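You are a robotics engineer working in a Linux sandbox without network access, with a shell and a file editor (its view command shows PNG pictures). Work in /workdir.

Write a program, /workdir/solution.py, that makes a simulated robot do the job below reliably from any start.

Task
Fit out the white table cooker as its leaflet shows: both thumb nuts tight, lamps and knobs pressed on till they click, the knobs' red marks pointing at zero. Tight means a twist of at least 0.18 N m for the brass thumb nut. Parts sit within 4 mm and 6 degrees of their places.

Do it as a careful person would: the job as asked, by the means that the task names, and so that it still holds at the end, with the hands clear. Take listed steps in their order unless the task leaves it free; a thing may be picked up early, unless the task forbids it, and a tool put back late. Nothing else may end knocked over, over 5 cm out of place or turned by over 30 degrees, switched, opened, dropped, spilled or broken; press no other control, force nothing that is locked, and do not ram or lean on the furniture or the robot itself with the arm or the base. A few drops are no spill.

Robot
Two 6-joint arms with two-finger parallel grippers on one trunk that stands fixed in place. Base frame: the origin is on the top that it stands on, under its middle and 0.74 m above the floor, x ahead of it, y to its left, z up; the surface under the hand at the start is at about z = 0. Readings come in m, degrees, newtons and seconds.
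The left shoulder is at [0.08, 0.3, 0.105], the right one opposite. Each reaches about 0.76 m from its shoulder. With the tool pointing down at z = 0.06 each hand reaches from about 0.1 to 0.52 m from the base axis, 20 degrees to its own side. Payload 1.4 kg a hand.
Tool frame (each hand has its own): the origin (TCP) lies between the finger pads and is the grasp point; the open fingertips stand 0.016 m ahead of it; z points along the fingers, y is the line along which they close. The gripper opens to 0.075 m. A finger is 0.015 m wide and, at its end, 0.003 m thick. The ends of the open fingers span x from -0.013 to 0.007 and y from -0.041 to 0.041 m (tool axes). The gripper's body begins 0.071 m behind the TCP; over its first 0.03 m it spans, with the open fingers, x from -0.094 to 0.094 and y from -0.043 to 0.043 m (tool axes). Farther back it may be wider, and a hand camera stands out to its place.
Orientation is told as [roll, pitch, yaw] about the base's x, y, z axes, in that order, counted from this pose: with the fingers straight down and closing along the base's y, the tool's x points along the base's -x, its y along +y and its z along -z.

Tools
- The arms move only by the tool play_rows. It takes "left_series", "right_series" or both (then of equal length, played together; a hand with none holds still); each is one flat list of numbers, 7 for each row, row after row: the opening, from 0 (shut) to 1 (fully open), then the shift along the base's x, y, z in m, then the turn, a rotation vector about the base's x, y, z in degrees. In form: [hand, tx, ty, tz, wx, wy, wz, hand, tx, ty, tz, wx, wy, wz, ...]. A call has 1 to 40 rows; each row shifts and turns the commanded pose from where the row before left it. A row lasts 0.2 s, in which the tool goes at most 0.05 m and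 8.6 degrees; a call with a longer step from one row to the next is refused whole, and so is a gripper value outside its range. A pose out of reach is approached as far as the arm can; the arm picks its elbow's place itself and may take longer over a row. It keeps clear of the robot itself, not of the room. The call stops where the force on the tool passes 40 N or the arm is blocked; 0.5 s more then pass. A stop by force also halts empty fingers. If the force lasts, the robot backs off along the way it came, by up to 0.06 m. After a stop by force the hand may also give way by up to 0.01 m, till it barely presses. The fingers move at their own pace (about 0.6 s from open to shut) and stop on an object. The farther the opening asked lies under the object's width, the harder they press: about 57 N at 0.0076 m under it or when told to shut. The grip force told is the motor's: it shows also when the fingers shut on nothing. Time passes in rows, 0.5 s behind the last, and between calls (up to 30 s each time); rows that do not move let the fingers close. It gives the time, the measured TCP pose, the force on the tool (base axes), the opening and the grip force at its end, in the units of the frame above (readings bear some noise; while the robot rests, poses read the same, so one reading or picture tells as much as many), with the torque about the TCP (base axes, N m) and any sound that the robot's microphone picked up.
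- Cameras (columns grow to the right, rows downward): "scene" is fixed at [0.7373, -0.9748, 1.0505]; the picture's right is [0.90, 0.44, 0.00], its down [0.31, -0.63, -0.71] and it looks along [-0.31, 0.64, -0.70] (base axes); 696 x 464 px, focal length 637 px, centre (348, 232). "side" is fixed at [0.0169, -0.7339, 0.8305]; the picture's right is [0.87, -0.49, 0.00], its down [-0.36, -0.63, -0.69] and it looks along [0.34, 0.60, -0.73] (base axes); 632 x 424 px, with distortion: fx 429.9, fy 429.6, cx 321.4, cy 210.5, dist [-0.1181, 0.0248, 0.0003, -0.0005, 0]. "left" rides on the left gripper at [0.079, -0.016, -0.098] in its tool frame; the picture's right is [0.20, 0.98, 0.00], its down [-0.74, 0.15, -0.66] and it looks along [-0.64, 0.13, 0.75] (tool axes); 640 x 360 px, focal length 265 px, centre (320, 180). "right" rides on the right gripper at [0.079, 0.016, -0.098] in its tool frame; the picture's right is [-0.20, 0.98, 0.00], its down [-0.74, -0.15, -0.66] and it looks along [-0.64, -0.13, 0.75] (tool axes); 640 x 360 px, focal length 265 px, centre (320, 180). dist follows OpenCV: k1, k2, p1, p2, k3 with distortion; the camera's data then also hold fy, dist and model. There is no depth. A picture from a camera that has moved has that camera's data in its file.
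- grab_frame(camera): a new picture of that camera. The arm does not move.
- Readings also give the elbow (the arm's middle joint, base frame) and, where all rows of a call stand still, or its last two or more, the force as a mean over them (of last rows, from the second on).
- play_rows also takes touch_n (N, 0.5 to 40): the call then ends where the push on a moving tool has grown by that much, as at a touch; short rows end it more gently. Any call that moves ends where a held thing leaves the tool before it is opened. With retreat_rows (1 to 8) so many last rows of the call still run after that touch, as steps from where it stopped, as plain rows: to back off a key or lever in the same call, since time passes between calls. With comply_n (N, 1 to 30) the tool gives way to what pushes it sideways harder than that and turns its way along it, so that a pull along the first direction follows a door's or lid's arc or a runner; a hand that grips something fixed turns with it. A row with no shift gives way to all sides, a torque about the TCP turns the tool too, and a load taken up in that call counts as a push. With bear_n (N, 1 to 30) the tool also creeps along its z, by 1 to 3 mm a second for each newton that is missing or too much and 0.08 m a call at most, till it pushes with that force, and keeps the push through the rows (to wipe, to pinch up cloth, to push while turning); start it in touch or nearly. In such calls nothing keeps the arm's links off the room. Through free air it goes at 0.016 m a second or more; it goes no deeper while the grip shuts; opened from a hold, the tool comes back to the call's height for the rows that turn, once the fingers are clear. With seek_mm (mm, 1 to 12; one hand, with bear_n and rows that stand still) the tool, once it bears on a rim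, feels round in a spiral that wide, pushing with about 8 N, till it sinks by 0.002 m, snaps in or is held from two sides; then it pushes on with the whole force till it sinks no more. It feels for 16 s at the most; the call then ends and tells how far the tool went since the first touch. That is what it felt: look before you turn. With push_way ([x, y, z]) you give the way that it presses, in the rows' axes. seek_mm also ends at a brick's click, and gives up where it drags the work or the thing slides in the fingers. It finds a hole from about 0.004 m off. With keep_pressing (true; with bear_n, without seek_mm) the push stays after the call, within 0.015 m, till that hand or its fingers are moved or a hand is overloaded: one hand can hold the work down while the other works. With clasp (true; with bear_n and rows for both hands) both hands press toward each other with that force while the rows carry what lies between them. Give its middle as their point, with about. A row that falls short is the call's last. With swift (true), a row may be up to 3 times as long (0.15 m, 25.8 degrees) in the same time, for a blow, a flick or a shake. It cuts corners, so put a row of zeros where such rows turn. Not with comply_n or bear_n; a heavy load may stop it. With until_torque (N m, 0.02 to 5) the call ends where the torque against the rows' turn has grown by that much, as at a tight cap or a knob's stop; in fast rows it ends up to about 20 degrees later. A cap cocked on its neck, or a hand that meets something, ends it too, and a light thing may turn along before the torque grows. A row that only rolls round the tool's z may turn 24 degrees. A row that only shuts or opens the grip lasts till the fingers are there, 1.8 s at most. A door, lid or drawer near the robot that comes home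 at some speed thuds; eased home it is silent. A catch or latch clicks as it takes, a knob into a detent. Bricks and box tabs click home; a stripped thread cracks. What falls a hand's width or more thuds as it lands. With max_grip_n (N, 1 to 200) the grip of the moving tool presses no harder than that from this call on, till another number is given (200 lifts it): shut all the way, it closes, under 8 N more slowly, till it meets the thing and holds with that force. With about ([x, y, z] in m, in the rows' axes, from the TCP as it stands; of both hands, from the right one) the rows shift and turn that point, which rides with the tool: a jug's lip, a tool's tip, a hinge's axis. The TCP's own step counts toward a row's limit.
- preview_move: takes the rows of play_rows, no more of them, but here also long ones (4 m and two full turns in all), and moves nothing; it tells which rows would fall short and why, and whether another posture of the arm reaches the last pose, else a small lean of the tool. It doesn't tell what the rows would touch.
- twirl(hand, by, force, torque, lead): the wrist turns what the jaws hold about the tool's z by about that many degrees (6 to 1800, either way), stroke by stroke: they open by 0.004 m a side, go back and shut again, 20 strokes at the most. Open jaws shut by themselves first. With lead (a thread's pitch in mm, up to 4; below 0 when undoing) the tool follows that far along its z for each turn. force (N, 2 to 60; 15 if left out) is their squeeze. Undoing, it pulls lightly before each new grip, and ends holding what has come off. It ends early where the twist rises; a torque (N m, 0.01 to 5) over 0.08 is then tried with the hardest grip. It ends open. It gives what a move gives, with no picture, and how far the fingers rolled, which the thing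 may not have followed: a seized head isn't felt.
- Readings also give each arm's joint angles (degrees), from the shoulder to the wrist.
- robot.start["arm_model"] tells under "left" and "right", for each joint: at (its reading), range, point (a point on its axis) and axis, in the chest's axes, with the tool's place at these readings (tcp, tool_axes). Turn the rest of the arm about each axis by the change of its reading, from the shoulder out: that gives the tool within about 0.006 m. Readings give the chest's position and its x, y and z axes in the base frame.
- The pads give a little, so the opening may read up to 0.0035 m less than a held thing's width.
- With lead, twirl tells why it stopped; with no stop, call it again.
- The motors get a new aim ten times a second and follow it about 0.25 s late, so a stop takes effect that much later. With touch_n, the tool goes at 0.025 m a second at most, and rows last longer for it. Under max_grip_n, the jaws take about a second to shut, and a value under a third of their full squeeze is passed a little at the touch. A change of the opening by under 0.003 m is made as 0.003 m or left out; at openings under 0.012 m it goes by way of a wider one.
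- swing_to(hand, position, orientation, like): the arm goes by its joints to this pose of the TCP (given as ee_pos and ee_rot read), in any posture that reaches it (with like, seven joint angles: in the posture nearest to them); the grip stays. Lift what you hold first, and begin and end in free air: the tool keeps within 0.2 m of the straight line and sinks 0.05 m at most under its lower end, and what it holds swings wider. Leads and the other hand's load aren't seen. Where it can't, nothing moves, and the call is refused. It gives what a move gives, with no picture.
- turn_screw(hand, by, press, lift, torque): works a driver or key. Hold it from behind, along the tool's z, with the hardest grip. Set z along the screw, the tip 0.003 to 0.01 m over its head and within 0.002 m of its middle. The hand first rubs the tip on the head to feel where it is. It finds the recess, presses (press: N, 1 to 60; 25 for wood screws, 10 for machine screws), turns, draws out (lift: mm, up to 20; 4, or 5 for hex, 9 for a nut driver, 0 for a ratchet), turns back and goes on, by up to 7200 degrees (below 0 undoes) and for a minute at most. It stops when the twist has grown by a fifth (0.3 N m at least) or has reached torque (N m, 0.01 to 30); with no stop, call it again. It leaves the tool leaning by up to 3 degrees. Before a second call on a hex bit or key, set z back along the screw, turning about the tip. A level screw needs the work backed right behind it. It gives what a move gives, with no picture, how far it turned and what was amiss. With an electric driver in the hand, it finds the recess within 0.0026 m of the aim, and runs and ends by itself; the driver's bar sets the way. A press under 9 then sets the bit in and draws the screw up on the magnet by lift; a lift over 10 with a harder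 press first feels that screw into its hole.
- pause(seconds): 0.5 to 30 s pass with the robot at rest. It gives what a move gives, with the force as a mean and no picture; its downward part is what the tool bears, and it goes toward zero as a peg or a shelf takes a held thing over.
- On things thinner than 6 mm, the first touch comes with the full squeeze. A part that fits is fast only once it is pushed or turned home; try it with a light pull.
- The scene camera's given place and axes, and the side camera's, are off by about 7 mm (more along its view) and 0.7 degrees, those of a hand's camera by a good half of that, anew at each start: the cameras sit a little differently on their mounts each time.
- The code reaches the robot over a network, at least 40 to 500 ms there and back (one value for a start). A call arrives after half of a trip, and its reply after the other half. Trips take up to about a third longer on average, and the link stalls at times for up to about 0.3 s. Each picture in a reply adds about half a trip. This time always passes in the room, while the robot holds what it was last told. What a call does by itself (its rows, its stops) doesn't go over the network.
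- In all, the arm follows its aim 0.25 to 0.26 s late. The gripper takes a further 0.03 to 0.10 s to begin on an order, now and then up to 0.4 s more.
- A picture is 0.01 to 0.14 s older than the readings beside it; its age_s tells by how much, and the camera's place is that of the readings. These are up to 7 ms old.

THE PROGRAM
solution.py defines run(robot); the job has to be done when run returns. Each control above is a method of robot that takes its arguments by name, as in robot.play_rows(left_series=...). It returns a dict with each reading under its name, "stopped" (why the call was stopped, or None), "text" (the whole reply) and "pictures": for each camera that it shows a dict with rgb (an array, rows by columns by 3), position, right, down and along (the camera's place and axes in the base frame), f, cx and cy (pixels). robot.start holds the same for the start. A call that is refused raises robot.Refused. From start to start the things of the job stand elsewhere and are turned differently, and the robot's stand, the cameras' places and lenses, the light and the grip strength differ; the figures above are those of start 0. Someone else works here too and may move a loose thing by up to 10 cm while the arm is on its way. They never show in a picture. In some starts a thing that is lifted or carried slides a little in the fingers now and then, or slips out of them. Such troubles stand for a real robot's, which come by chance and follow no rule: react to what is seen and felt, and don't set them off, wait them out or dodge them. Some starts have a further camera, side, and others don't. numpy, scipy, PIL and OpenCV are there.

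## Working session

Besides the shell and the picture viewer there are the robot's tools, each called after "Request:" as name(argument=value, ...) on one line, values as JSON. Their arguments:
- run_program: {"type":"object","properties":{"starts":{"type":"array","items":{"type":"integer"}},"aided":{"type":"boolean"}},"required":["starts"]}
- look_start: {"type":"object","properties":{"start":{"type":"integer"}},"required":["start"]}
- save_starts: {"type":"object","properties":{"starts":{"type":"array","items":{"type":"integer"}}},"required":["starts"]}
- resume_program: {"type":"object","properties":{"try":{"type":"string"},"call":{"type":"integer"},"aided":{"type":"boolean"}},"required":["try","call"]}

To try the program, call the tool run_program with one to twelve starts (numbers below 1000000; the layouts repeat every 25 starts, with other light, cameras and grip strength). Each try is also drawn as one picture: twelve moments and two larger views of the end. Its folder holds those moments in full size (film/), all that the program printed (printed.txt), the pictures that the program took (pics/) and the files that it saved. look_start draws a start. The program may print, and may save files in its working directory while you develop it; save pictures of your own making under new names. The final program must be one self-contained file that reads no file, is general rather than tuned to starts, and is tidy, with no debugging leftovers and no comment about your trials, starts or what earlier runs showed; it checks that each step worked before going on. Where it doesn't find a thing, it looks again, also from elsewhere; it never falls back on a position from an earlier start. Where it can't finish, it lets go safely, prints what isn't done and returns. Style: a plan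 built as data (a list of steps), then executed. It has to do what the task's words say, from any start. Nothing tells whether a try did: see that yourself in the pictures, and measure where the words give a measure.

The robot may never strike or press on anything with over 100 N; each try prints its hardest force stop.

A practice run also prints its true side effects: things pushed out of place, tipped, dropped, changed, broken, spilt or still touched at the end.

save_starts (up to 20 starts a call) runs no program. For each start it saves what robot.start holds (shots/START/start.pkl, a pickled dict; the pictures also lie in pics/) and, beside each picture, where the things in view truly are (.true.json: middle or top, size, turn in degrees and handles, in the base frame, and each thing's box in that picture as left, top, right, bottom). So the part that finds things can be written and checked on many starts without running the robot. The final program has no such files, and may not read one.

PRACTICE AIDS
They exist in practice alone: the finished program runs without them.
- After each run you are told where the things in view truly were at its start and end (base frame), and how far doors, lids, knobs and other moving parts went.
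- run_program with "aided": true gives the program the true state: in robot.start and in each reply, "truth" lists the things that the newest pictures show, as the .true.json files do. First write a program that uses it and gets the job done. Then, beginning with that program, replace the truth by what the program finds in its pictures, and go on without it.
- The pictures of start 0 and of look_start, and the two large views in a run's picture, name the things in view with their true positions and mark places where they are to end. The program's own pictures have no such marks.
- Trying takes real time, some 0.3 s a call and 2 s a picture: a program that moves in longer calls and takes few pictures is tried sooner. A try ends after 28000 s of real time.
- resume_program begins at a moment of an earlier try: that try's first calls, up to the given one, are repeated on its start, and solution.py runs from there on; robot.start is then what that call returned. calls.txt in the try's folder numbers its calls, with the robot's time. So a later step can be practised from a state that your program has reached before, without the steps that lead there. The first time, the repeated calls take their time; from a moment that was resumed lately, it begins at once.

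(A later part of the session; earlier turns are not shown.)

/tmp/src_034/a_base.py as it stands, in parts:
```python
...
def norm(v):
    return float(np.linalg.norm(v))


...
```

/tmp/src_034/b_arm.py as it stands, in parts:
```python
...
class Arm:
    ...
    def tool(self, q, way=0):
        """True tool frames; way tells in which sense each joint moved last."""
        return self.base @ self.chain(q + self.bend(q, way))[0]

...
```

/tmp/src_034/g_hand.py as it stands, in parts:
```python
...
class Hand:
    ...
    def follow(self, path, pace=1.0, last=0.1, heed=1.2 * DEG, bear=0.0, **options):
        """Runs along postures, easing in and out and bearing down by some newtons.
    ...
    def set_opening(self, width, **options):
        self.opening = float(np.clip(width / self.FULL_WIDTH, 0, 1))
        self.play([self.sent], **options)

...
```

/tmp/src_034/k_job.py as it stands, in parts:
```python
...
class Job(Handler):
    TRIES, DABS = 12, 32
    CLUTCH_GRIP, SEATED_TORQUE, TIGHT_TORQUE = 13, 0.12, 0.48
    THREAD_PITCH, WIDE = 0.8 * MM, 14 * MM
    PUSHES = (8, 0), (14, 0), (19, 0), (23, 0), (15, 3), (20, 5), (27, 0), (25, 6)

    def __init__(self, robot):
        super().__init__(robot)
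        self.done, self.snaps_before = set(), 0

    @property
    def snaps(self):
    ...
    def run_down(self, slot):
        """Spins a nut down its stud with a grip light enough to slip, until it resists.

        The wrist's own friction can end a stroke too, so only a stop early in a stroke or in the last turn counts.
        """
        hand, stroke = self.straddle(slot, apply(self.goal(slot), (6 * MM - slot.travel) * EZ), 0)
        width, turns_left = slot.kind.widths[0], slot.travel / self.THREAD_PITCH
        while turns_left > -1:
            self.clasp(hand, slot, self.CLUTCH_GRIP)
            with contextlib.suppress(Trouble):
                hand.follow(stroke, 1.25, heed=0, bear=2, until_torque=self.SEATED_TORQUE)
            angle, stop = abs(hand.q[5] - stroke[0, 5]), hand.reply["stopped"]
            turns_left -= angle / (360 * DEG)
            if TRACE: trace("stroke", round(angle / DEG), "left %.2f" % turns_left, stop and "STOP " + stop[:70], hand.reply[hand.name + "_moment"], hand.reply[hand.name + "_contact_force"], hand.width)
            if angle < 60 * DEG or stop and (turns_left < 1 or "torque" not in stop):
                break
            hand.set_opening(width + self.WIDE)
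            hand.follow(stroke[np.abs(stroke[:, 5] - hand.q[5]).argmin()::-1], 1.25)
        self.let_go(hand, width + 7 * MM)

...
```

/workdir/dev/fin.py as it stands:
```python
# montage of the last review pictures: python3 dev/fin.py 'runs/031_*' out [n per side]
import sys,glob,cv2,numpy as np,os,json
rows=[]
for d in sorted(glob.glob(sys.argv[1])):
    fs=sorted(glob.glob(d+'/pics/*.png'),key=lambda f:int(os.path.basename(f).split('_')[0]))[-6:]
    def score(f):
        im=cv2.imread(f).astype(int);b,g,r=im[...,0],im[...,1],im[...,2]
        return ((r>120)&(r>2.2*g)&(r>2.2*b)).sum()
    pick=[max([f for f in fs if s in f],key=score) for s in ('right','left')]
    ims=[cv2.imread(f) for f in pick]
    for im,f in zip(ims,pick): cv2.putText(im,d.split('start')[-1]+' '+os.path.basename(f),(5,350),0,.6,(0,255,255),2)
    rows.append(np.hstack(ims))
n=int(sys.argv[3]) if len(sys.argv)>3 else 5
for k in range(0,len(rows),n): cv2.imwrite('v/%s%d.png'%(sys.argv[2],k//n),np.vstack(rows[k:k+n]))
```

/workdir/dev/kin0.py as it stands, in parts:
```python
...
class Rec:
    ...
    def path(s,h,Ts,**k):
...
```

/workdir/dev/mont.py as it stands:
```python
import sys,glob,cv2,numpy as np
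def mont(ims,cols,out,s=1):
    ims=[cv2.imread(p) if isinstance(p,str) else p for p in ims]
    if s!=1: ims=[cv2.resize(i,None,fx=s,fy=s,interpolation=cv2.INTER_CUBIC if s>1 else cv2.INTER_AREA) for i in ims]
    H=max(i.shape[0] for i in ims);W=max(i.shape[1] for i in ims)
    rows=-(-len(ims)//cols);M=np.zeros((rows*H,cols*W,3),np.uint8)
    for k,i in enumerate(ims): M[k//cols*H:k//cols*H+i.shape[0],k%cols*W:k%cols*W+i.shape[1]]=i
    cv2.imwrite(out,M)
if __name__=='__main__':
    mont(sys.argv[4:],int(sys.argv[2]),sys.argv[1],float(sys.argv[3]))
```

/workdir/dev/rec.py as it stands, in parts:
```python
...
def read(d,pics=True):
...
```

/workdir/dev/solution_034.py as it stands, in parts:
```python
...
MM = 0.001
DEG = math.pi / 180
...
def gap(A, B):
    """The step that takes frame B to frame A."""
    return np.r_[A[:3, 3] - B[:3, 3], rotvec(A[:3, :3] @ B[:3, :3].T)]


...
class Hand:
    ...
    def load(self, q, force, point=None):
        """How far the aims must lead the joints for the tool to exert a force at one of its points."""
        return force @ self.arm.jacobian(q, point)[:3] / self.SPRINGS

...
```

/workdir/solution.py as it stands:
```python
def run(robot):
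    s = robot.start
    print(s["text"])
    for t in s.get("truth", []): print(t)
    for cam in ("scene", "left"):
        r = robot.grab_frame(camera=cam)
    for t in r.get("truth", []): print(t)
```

```bash
cd /workdir; cp dev/solution_034.py solution.py; grep -v "^{" runs/035_start183/printed.txt | cut -c1-400; ls runs/035_start183/pics runs/035_start183/film; tail -3 runs/035_start183/calls.txt; sed -i 's/pick=\[max(\[f for f in fs if s in f\],key=score)/pick=[max([f for f in fs if s in f] or fs,key=score)/' dev/fin.py; python3 dev/fin.py 'runs/034_*' fin 5; python3 - <<'E'
import cv2,glob,numpy as np
fs=sorted(glob.glob('/workdir/runs/035_start183/pics/*left.png'))+sorted(glob.glob('/workdir/runs/035_start183/pics/*scene.png'))
print(fs)
l=cv2.imread([f for f in fs if 'left' in f][-1]); s=cv2.imread(fs[-1])
l=cv2.resize(l,None,fx=2,fy=2,interpolation=cv2.INTER_CUBIC)
s=cv2.resize(s,(1280,int(s.shape[0]*1280/s.shape[1])),interpolation=cv2.INTER_CUBIC)
cv2.imwrite('/workdir/v/a.png',np.vstack([l,s]))
E
```

```text
t: 1728.7
left_ee_pos: [0.4177, 0.156, 0.0582]
left_ee_rot: [-3.0, -5.1, -140.4]
left_contact_force: [-3.4, -0.1, 3.3]
left_mean force: [-2.45, -0.54, 3.34]
left_moment: [-0.01, -0.03, -0.05]
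left_grip_width: 0.0395
left_grip_force: 0.1
left_joint angles: [26.4, 26.5, 0.0, 86.4, 71.9, 86.6, -114.3]
left_elbow: [0.183, 0.2391, 0.3412]
right_ee_pos: [0.312, -0.3936, 0.1523]
right_ee_rot: [0.0, -2.2, -20.4]
right_contact_force: [0.1, 0.3, 1.1]
right_mean force: [0.21, 0.05, -0.11]
right_moment: [0.0, 0.01, 0.01]
right_grip_width: 0.0399
right_grip_force: 0.1
right_joint angles: [-20.4, 7.2, 0.0, 90.4, 80.2, 90.0, 0.0]
right_elbow: [0.11, -0.318, 0.3671]
left joints allow a turn about the tool's z of: [0.0, -240.0]
chest position: [-0.0001, 0.0, 0.1049]
chest axes: [[1.0, 0.0, 0.0001], [0.0, 1.0, 0.0], [-0.0001, 0.0, 1.0]]
runs/035_start183/film:
00_0s.png
01_48s.png
02_104s.png
03_187s.png
04_287s.png
05_415s.png
06_648s.png
07_901s.png
08_1119s.png
09_1318s.png
10_1637s.png
11_1730s.png

runs/035_start183/pics:
762_scene.json
762_scene.png
763_left.json
763_left.png
702 1728.7 s play_rows
703 1728.9 s grab_frame
704 1729.3 s grab_frame
['/workdir/runs/035_start183/pics/763_left.png', '/workdir/runs/035_start183/pics/762_scene.png']
```

View /workdir/v/a.png

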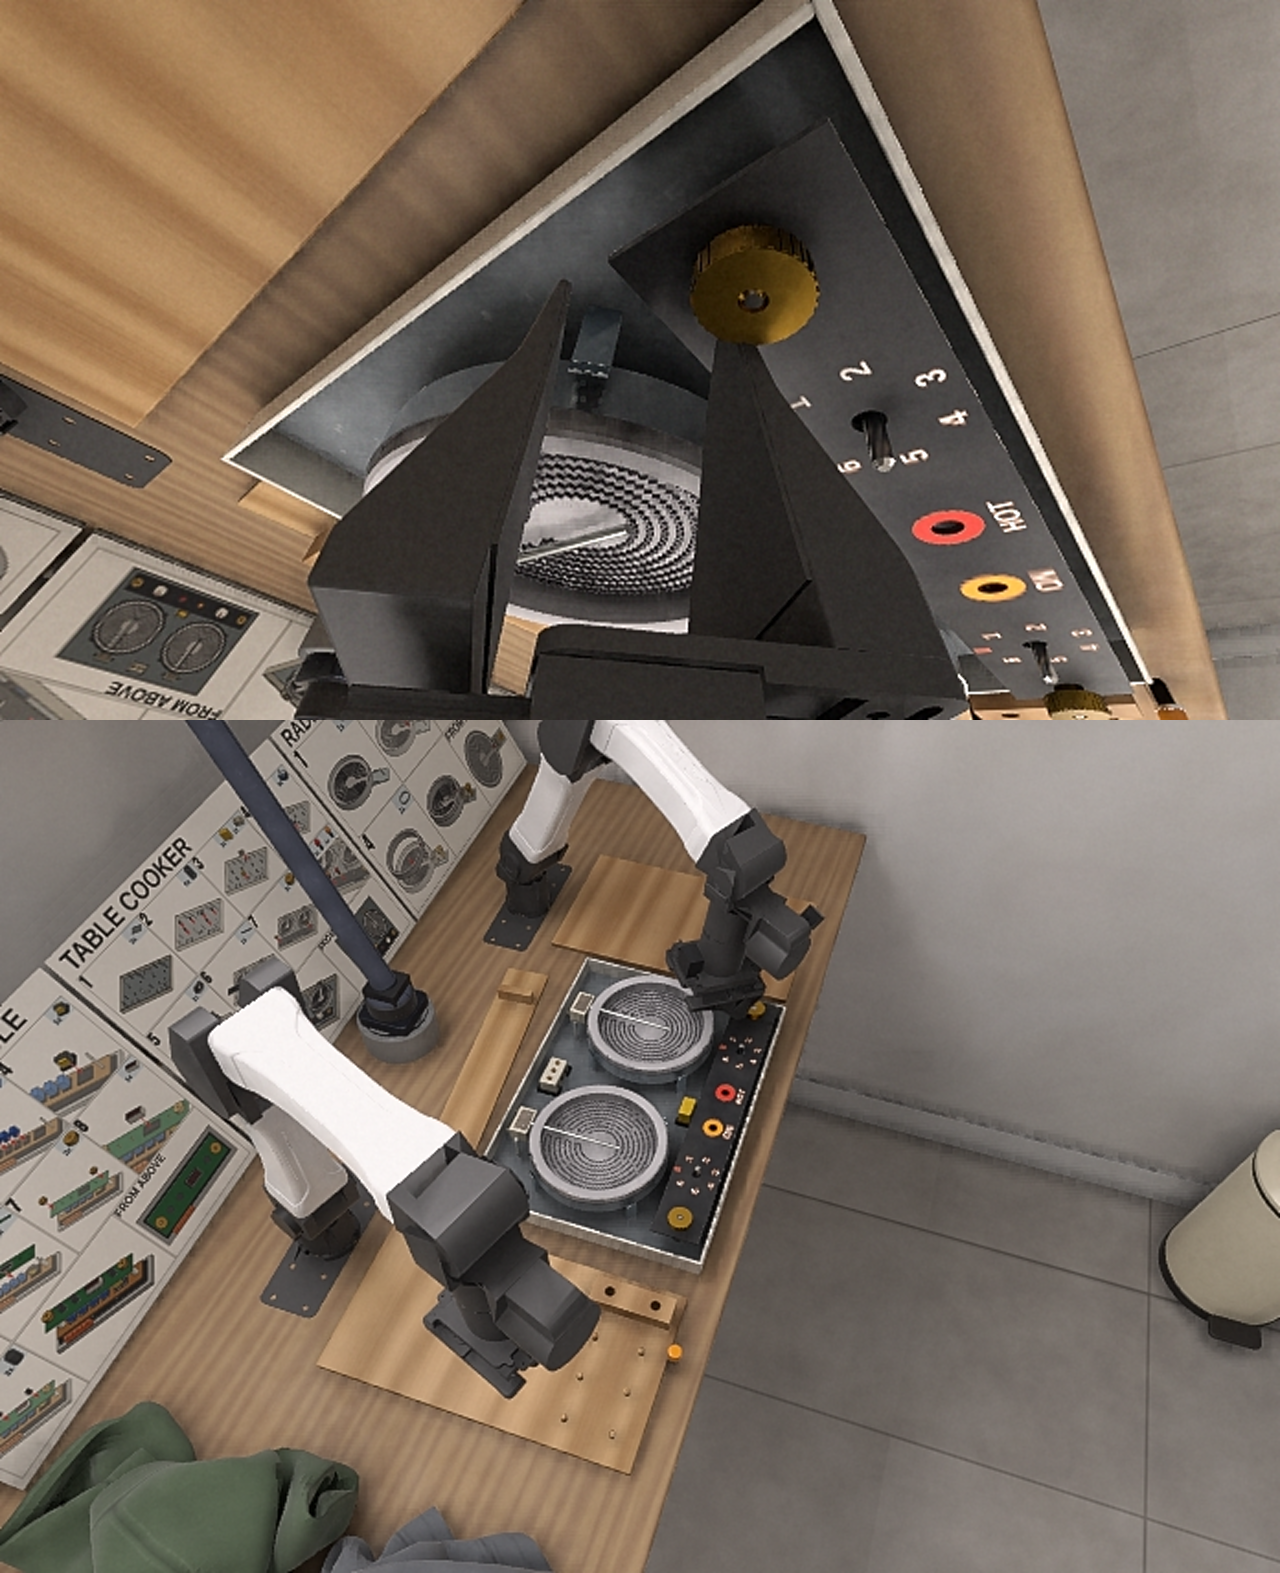

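```bash
cd /workdir; export OMP_NUM_THREADS=1; python3 - <<'E'
import sys; sys.path.insert(0,'dev')
p='src/k_job.py'; s=open(p).read()
def sub(a,b):
    global s
    assert s.count(a)==1,a
    s=s.replace(a,b)
sub('''        The wrist's own friction can end a stroke too, so only a stop early in a stroke or in the last turn counts.
''','''        The wrist's own friction can end a stroke too, so only a stop early in a stroke or in the last turn counts.
        Fingers that have rolled off the nut must not turn back beside it, so they end the work as well.
''')
sub('''            if angle < 60 * DEG or stop and (turns_left < 1 or "torque" not in stop):
                break
            hand.set_opening(width + self.WIDE)
            hand.follow(stroke[np.abs(stroke[:, 5] - hand.q[5]).argmin()::-1], 1.25)
''','''            way_back = stroke[np.abs(stroke[:, 5] - hand.q[5]).argmin()::-1]
            rolled_off = norm(gap(hand.tool, hand.arm.tool(way_back[0], hand.way))[:2]) > self.ASTRAY
            if rolled_off or angle < 60 * DEG or stop and (turns_left < 1 or "torque" not in stop):
                break
            hand.set_opening(width + self.WIDE)
            hand.follow(way_back, 1.25)
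''')
sub("THREAD_PITCH, WIDE = 0.8 * MM, 14 * MM","THREAD_PITCH, WIDE, ASTRAY = 0.8 * MM, 14 * MM, 9 * MM")
open(p,'w').write(s)
E
ls runs/033_start170 | head -50 | tr '\n' ' '; cat dev/lib.py | head -50; grep -n "def checkpoint" -A22 dev/*.py | head -60
```

```text
calls.txt ck_00.pkl ck_01.pkl ck_02.pkl ck_03.pkl ck_04.pkl ck_05.pkl ck_06.pkl ck_07.pkl ck_08.pkl ck_09.pkl ck_10.pkl ck_11.pkl ck_12.pkl ck_13.pkl ck_14.pkl ck_15.pkl ck_16.pkl ck_17.pkl ck_18.pkl ck_19.pkl ck_20.pkl ck_21.pkl ck_22.pkl ck_23.pkl ck_24.pkl ck_25.pkl ck_26.pkl ck_27.pkl ck_28.pkl ck_29.pkl ck_30.pkl ck_31.pkl ck_end.pkl dbg film film.png log.pkl pics printed.txt solution.py survey.pkl trace.txt # loads the src modules into one namespace
import traceback,sys,glob,pickle,json,time,os; sys.path.insert(0,'/workdir/dev')
from mont import mont
for _f in sorted(glob.glob('/workdir/src/[a-z]_*.py')): exec(compile(open(_f).read(),_f,'exec'))
np.set_printoptions(precision=3,suppress=True,linewidth=170)
def bgr(i): return np.ascontiguousarray(i[...,::-1])
KINDS={k.name:k for k in [PAN,BOARD,RACK,REST,STAND,BENCH,*PARTS]}
def _kind(n): return KINDS[n]
SLOTS={s[1].name:s[1] for s in PLAN}
def _step(n): return SLOTS[n]
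Kind.__reduce__=lambda s:(_kind,(s.name,))
Slot.__reduce__=lambda s:(_step,(s.name,))
Hand.__getstate__=lambda s:{k:v for k,v in s.__dict__.items() if k not in('robot',)}
DEV=type('D',(),dict(out=None,n=0,robot=None))
def mmdeg(s): return '['+' '.join('%.1f'%v for v in np.asarray(s)[:3]/MM)+' | '+' '.join('%.1f'%v for v in np.asarray(s)[3:]/DEG)+']'
def trace(*a):
    print('%4d'%(DEV.robot.n if DEV.robot else 0),*a,file=DEV.out or sys.stdout,flush=True)
def draw(view,things,s=1,col=(0,255,0)):
    im=bgr((view.image*view.arm.white).clip(0,255).astype(np.uint8))
    if s!=1: im=cv2.resize(im,None,fx=s,fy=s,interpolation=cv2.INTER_CUBIC)
    for th in things:
        sh,T=th.kind.shape,th.pose
        k=sh.outline(apply(inv(T),view.eye))[0];X=apply(T,sh.points[k]);X=X[(X-view.eye)@view.frame[:3,2]>.02]
        for u in (view.project(X)+.5)*s-.5:
            if 0<=u[0]<im.shape[1]-1 and 0<=u[1]<im.shape[0]-1: im[int(u[1]+.5),int(u[0]+.5)]=col
    return im
def crop(w,things,X,half=.03,size=300):
    u=w.project(np.array(X));s=size/2/(half/max((X-w.eye)@w.frame[:3,2],.02)*w.focal)
    im=cv2.warpAffine(bgr((w.image*w.arm.white).clip(0,255).astype(np.uint8)),np.array([[s,0,size/2-u[0]*s],[0,s,size/2-u[1]*s]]),(size,size),flags=cv2.INTER_CUBIC)
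    for th in things:
        sh,T=th.kind.shape,th.pose
        for p in (w.project(apply(T,sh.points[sh.outline(apply(inv(T),w.eye))[0]]))-u)*s+size/2:
            if 0<=p[0]<size-1 and 0<=p[1]<size-1: im[int(p[1]+.5),int(p[0]+.5)]=(0,255,0)
    return im
def show(view,things,close=True):
    if not DEV.out: return ''
    DEV.n+=1;os.makedirs('dbg',exist_ok=True)
    im=crop(view,things,things[0].middle,things[0].kind.shape.reach+.014,280) if close and things[0].kind.shape.reach<.05 else draw(view,things)
    cv2.putText(im,str(DEV.n),(3,14),0,.5,(0,255,255),1);cv2.imwrite('dbg/%d.jpg'%DEV.n,im,[cv2.IMWRITE_JPEG_QUALITY,92]);return '#%d'%DEV.n
def wrap(angle, period=2 * math.pi): return (angle + period / 2) % period - period / 2
dev/drive.py:10:    def checkpoint(job,step,n):
dev/drive.py-11-        i=PLAN.index(step)
dev/drive.py-12-        if n==1: pickle.dump((job,robot.n),open('ck_%02d.pkl'%i,'wb'))
dev/drive.py-13-        trace('=====',i,describe(step),'try',n,'t %.0f real %.0f'%(now(),time.time()-t0))
dev/drive.py-14-        if now()>cfg.get('cap',1e9) or os.path.exists('/workdir/dev/STOP'): raise Cap
dev/drive.py-15-    Job.checkpoint=checkpoint
dev/drive.py-16-    if os.getcwd().split('start')[-1] in cfg.get('drop',{}):
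dev/drive.py-17-        todo=list(cfg['drop'][os.getcwd().split('start')[-1]]);orig=Hand.travel
dev/drive.py-18-        def travel(h,goal,terrain,*a,**k):
dev/drive.py-19-            hit=[x for x in todo if h.held and h.held.kind.name==x[0]]
dev/drive.py-20-            if not hit: return orig(h,goal,terrain,*a,**k)
dev/drive.py-21-            todo.remove(hit[0]);orig(h,moved(h.tool,gap(goal,h.tool)*hit[0][1]),terrain,*a,**k)
dev/drive.py-22-            h.set_opening(h.width+8*MM);h.lift(.03);h.opening=0.;trace('TEST DROP',h.tool[:3,3]);raise Trouble('test drop')
dev/drive.py-23-        Hand.travel=travel
dev/drive.py-24-    start=os.getcwd().split('start')[-1]
dev/drive.py-25-    plan=[PLAN[i] for i in cfg.get('steps',{}).get(start,range(cfg.get('until',len(PLAN))))]
dev/drive.py-26-    try:
dev/drive.py-27-        if cfg.get('resume'):
dev/drive.py-28-            job,robot.n=pickle.load(open('/workdir/'+cfg['resume'],'rb'))
dev/drive.py-29-            for h in job.hands: h.robot=robot
dev/drive.py-30-        else:
dev/drive.py-31-            job=Job(robot);job.survey()
dev/drive.py-32-            pickle.dump(([(th.kind.name,th.pose) for th in job.things if th.kind not in PARTS+[REST]],job.views,[]),open('survey.pkl','wb'));del job.views
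```

View /workdir/v/fin0.png

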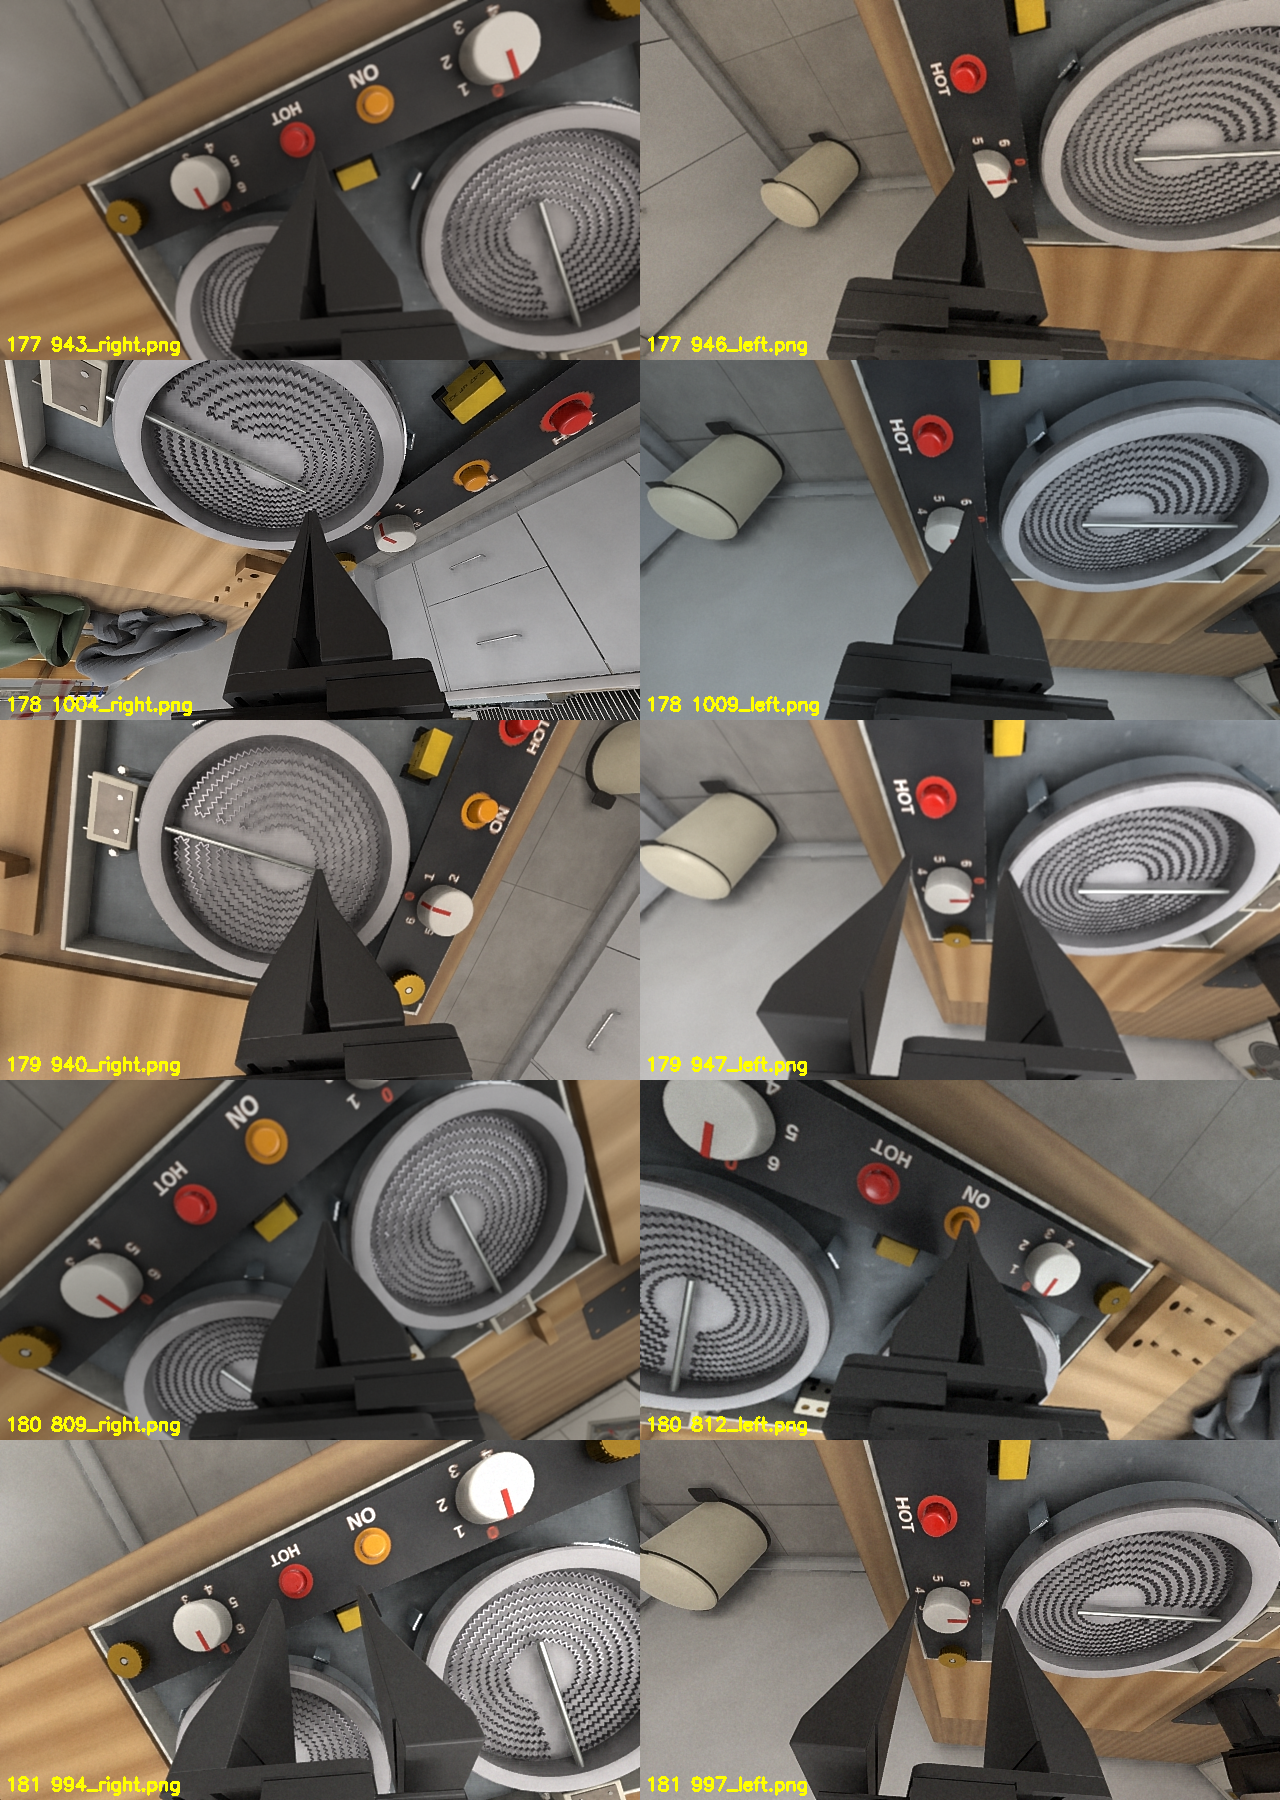

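View /workdir/v/fin1.png

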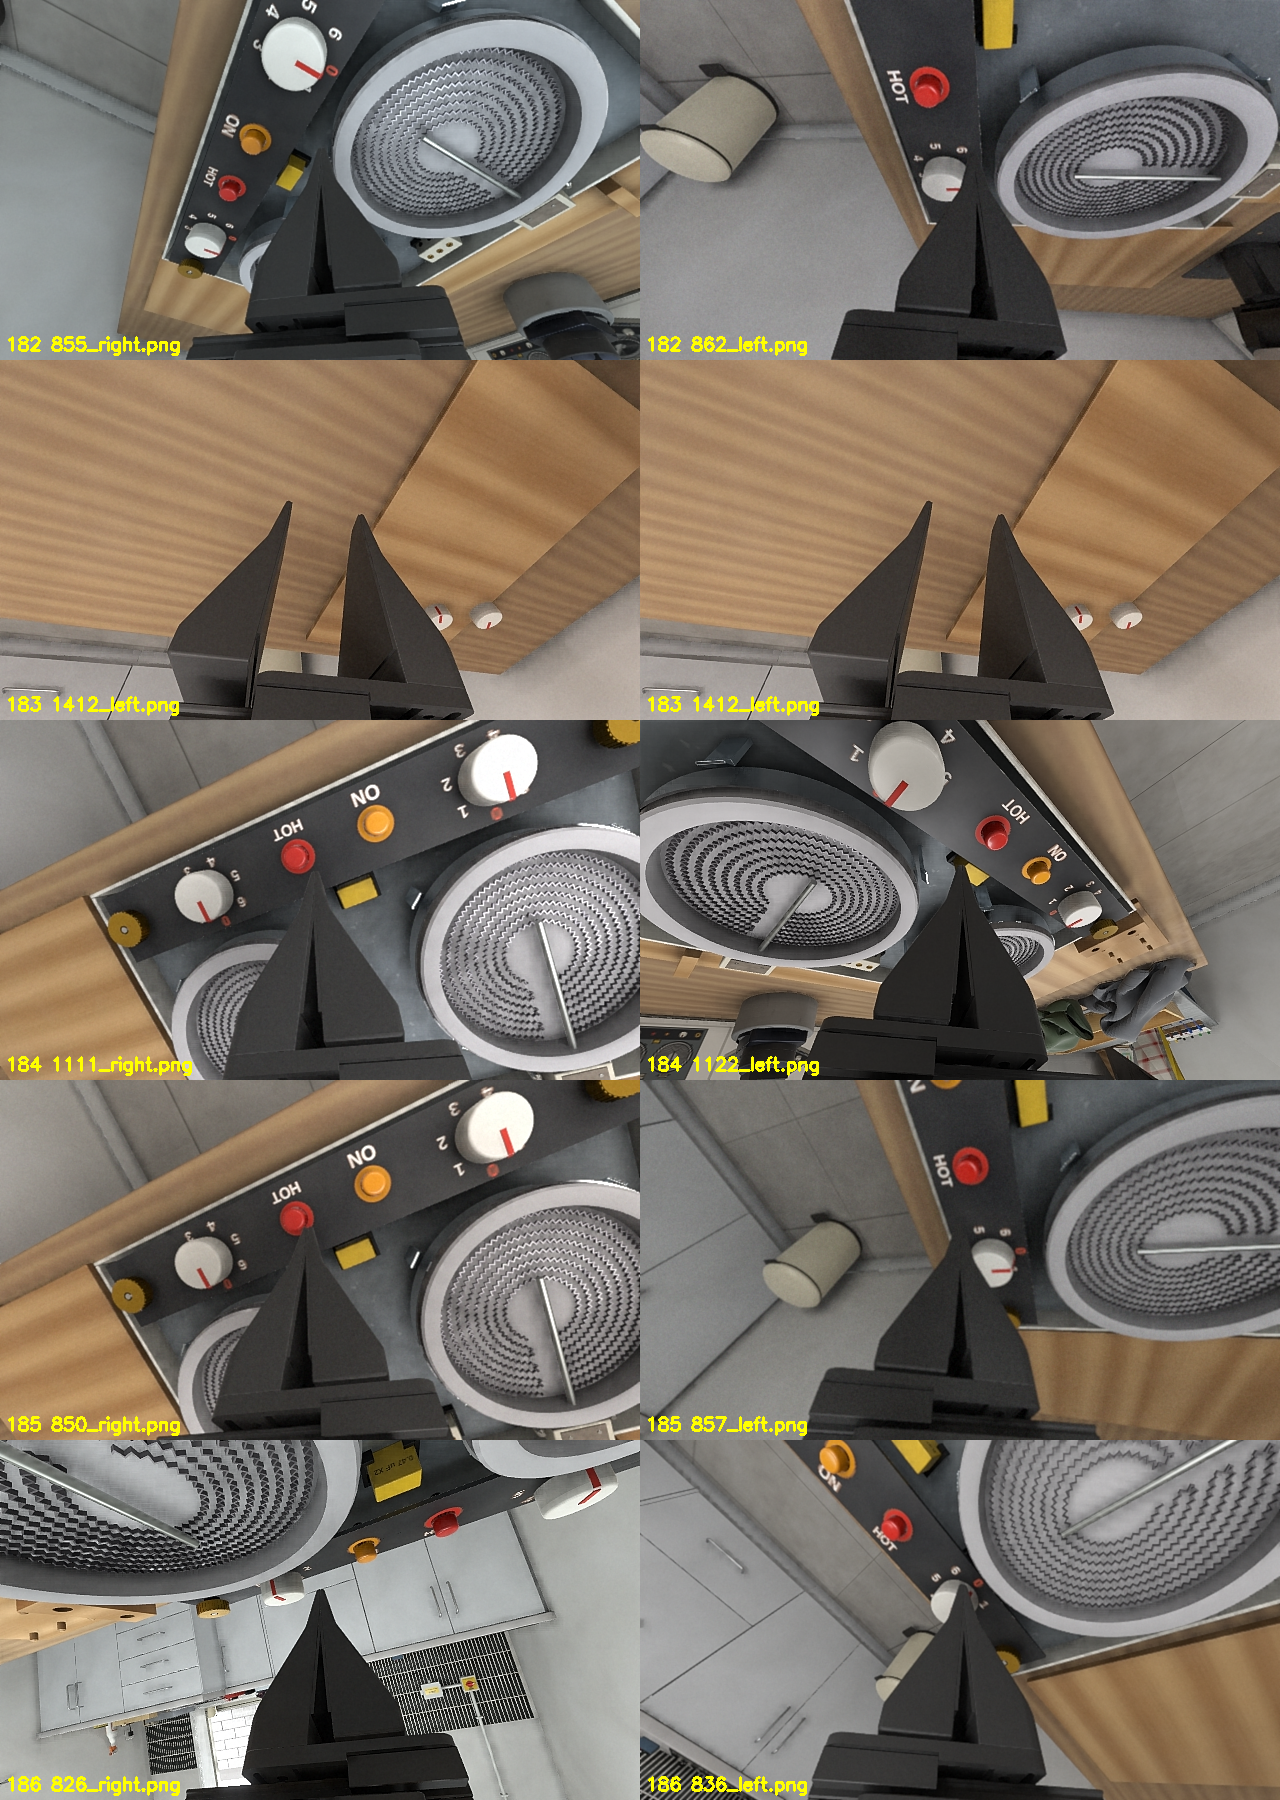

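```bash
cd /workdir; export OMP_NUM_THREADS=1; timeout 100 python3 - <<'E'
exec(open('dev/lib.py').read())
import __main__
out=[]
for f in sorted(glob.glob('runs/03[23]_*/ck_end.pkl')):
    try: job=pickle.load(open(f,'rb'))
    except Exception as e: print(f,e); continue
    job=job[0] if isinstance(job,tuple) else job
    for h in job.hands:
        d=[norm(gap(h.arm.tool(e[0]-e[1],h.way),h.arm.tool(e[0],h.way))[:2])/MM for e in h.log if e[4]==0 and abs(e[6][5])>120*DEG]
        out+=d
        if d and max(d)>6: print(f,h.name,np.round(d,1))
print(len(out),np.percentile(out,[50,90,99,100]))
E
python3 dev/build.py /workdir/solution.py; python3 -m py_compile solution.py && echo ok; diff dev/solution_034.py solution.py; cp solution.py dev/solution_036.py
```

```text
runs/032_start159/ck_end.pkl right [3.6 7.9 6.6 5.4 6.1 5.8 7.4 8.1 8.5]
runs/033_start166/ck_end.pkl left [2.9 2.9 4.5 6.1 6.3 5.4 5.9 5.9 5.4]
runs/033_start174/ck_end.pkl left [1.8 3.6 1.6 1.5 2.  0.7 1.2 9.6]
317 [1.96  3.627 7.792 9.644]
unused local bare_table _view
unused function run
unused function review
unused function press
unused function run_down
unused function tighten
unused name _
/workdir/solution.py 2551 lines
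ok
2269c2269
<     THREAD_PITCH, WIDE = 0.8 * MM, 14 * MM
---
>     THREAD_PITCH, WIDE, ASTRAY = 0.8 * MM, 14 * MM, 9 * MM
2495a2496
>         Fingers that have rolled off the nut must not turn back beside it, so they end the work as well.
2505c2506,2508
<             if angle < 60 * DEG or stop and (turns_left < 1 or "torque" not in stop):
---
>             way_back = stroke[np.abs(stroke[:, 5] - hand.q[5]).argmin()::-1]
>             rolled_off = norm(gap(hand.tool, hand.arm.tool(way_back[0], hand.way))[:2]) > self.ASTRAY
>             if rolled_off or angle < 60 * DEG or stop and (turns_left < 1 or "torque" not in stop):
2508c2511
<             hand.follow(stroke[np.abs(stroke[:, 5] - hand.q[5]).argmin()::-1], 1.25)
---
>             hand.follow(way_back, 1.25)
```

```bash
cd /workdir; export OMP_NUM_THREADS=1; sed -i 's/ASTRAY = 0.8 \* MM, 14 \* MM, 9 \* MM/ASTRAY = 0.8 * MM, 14 * MM, 12 * MM/' src/k_job.py; python3 dev/build.py /workdir/solution.py | tail -1; python3 -m py_compile solution.py && python3 -c "import solution; print(solution.Job.ASTRAY, len(solution.PLAN))"; cp solution.py dev/solution_036.py
```

```text
/workdir/solution.py 2551 lines
0.012 32
```

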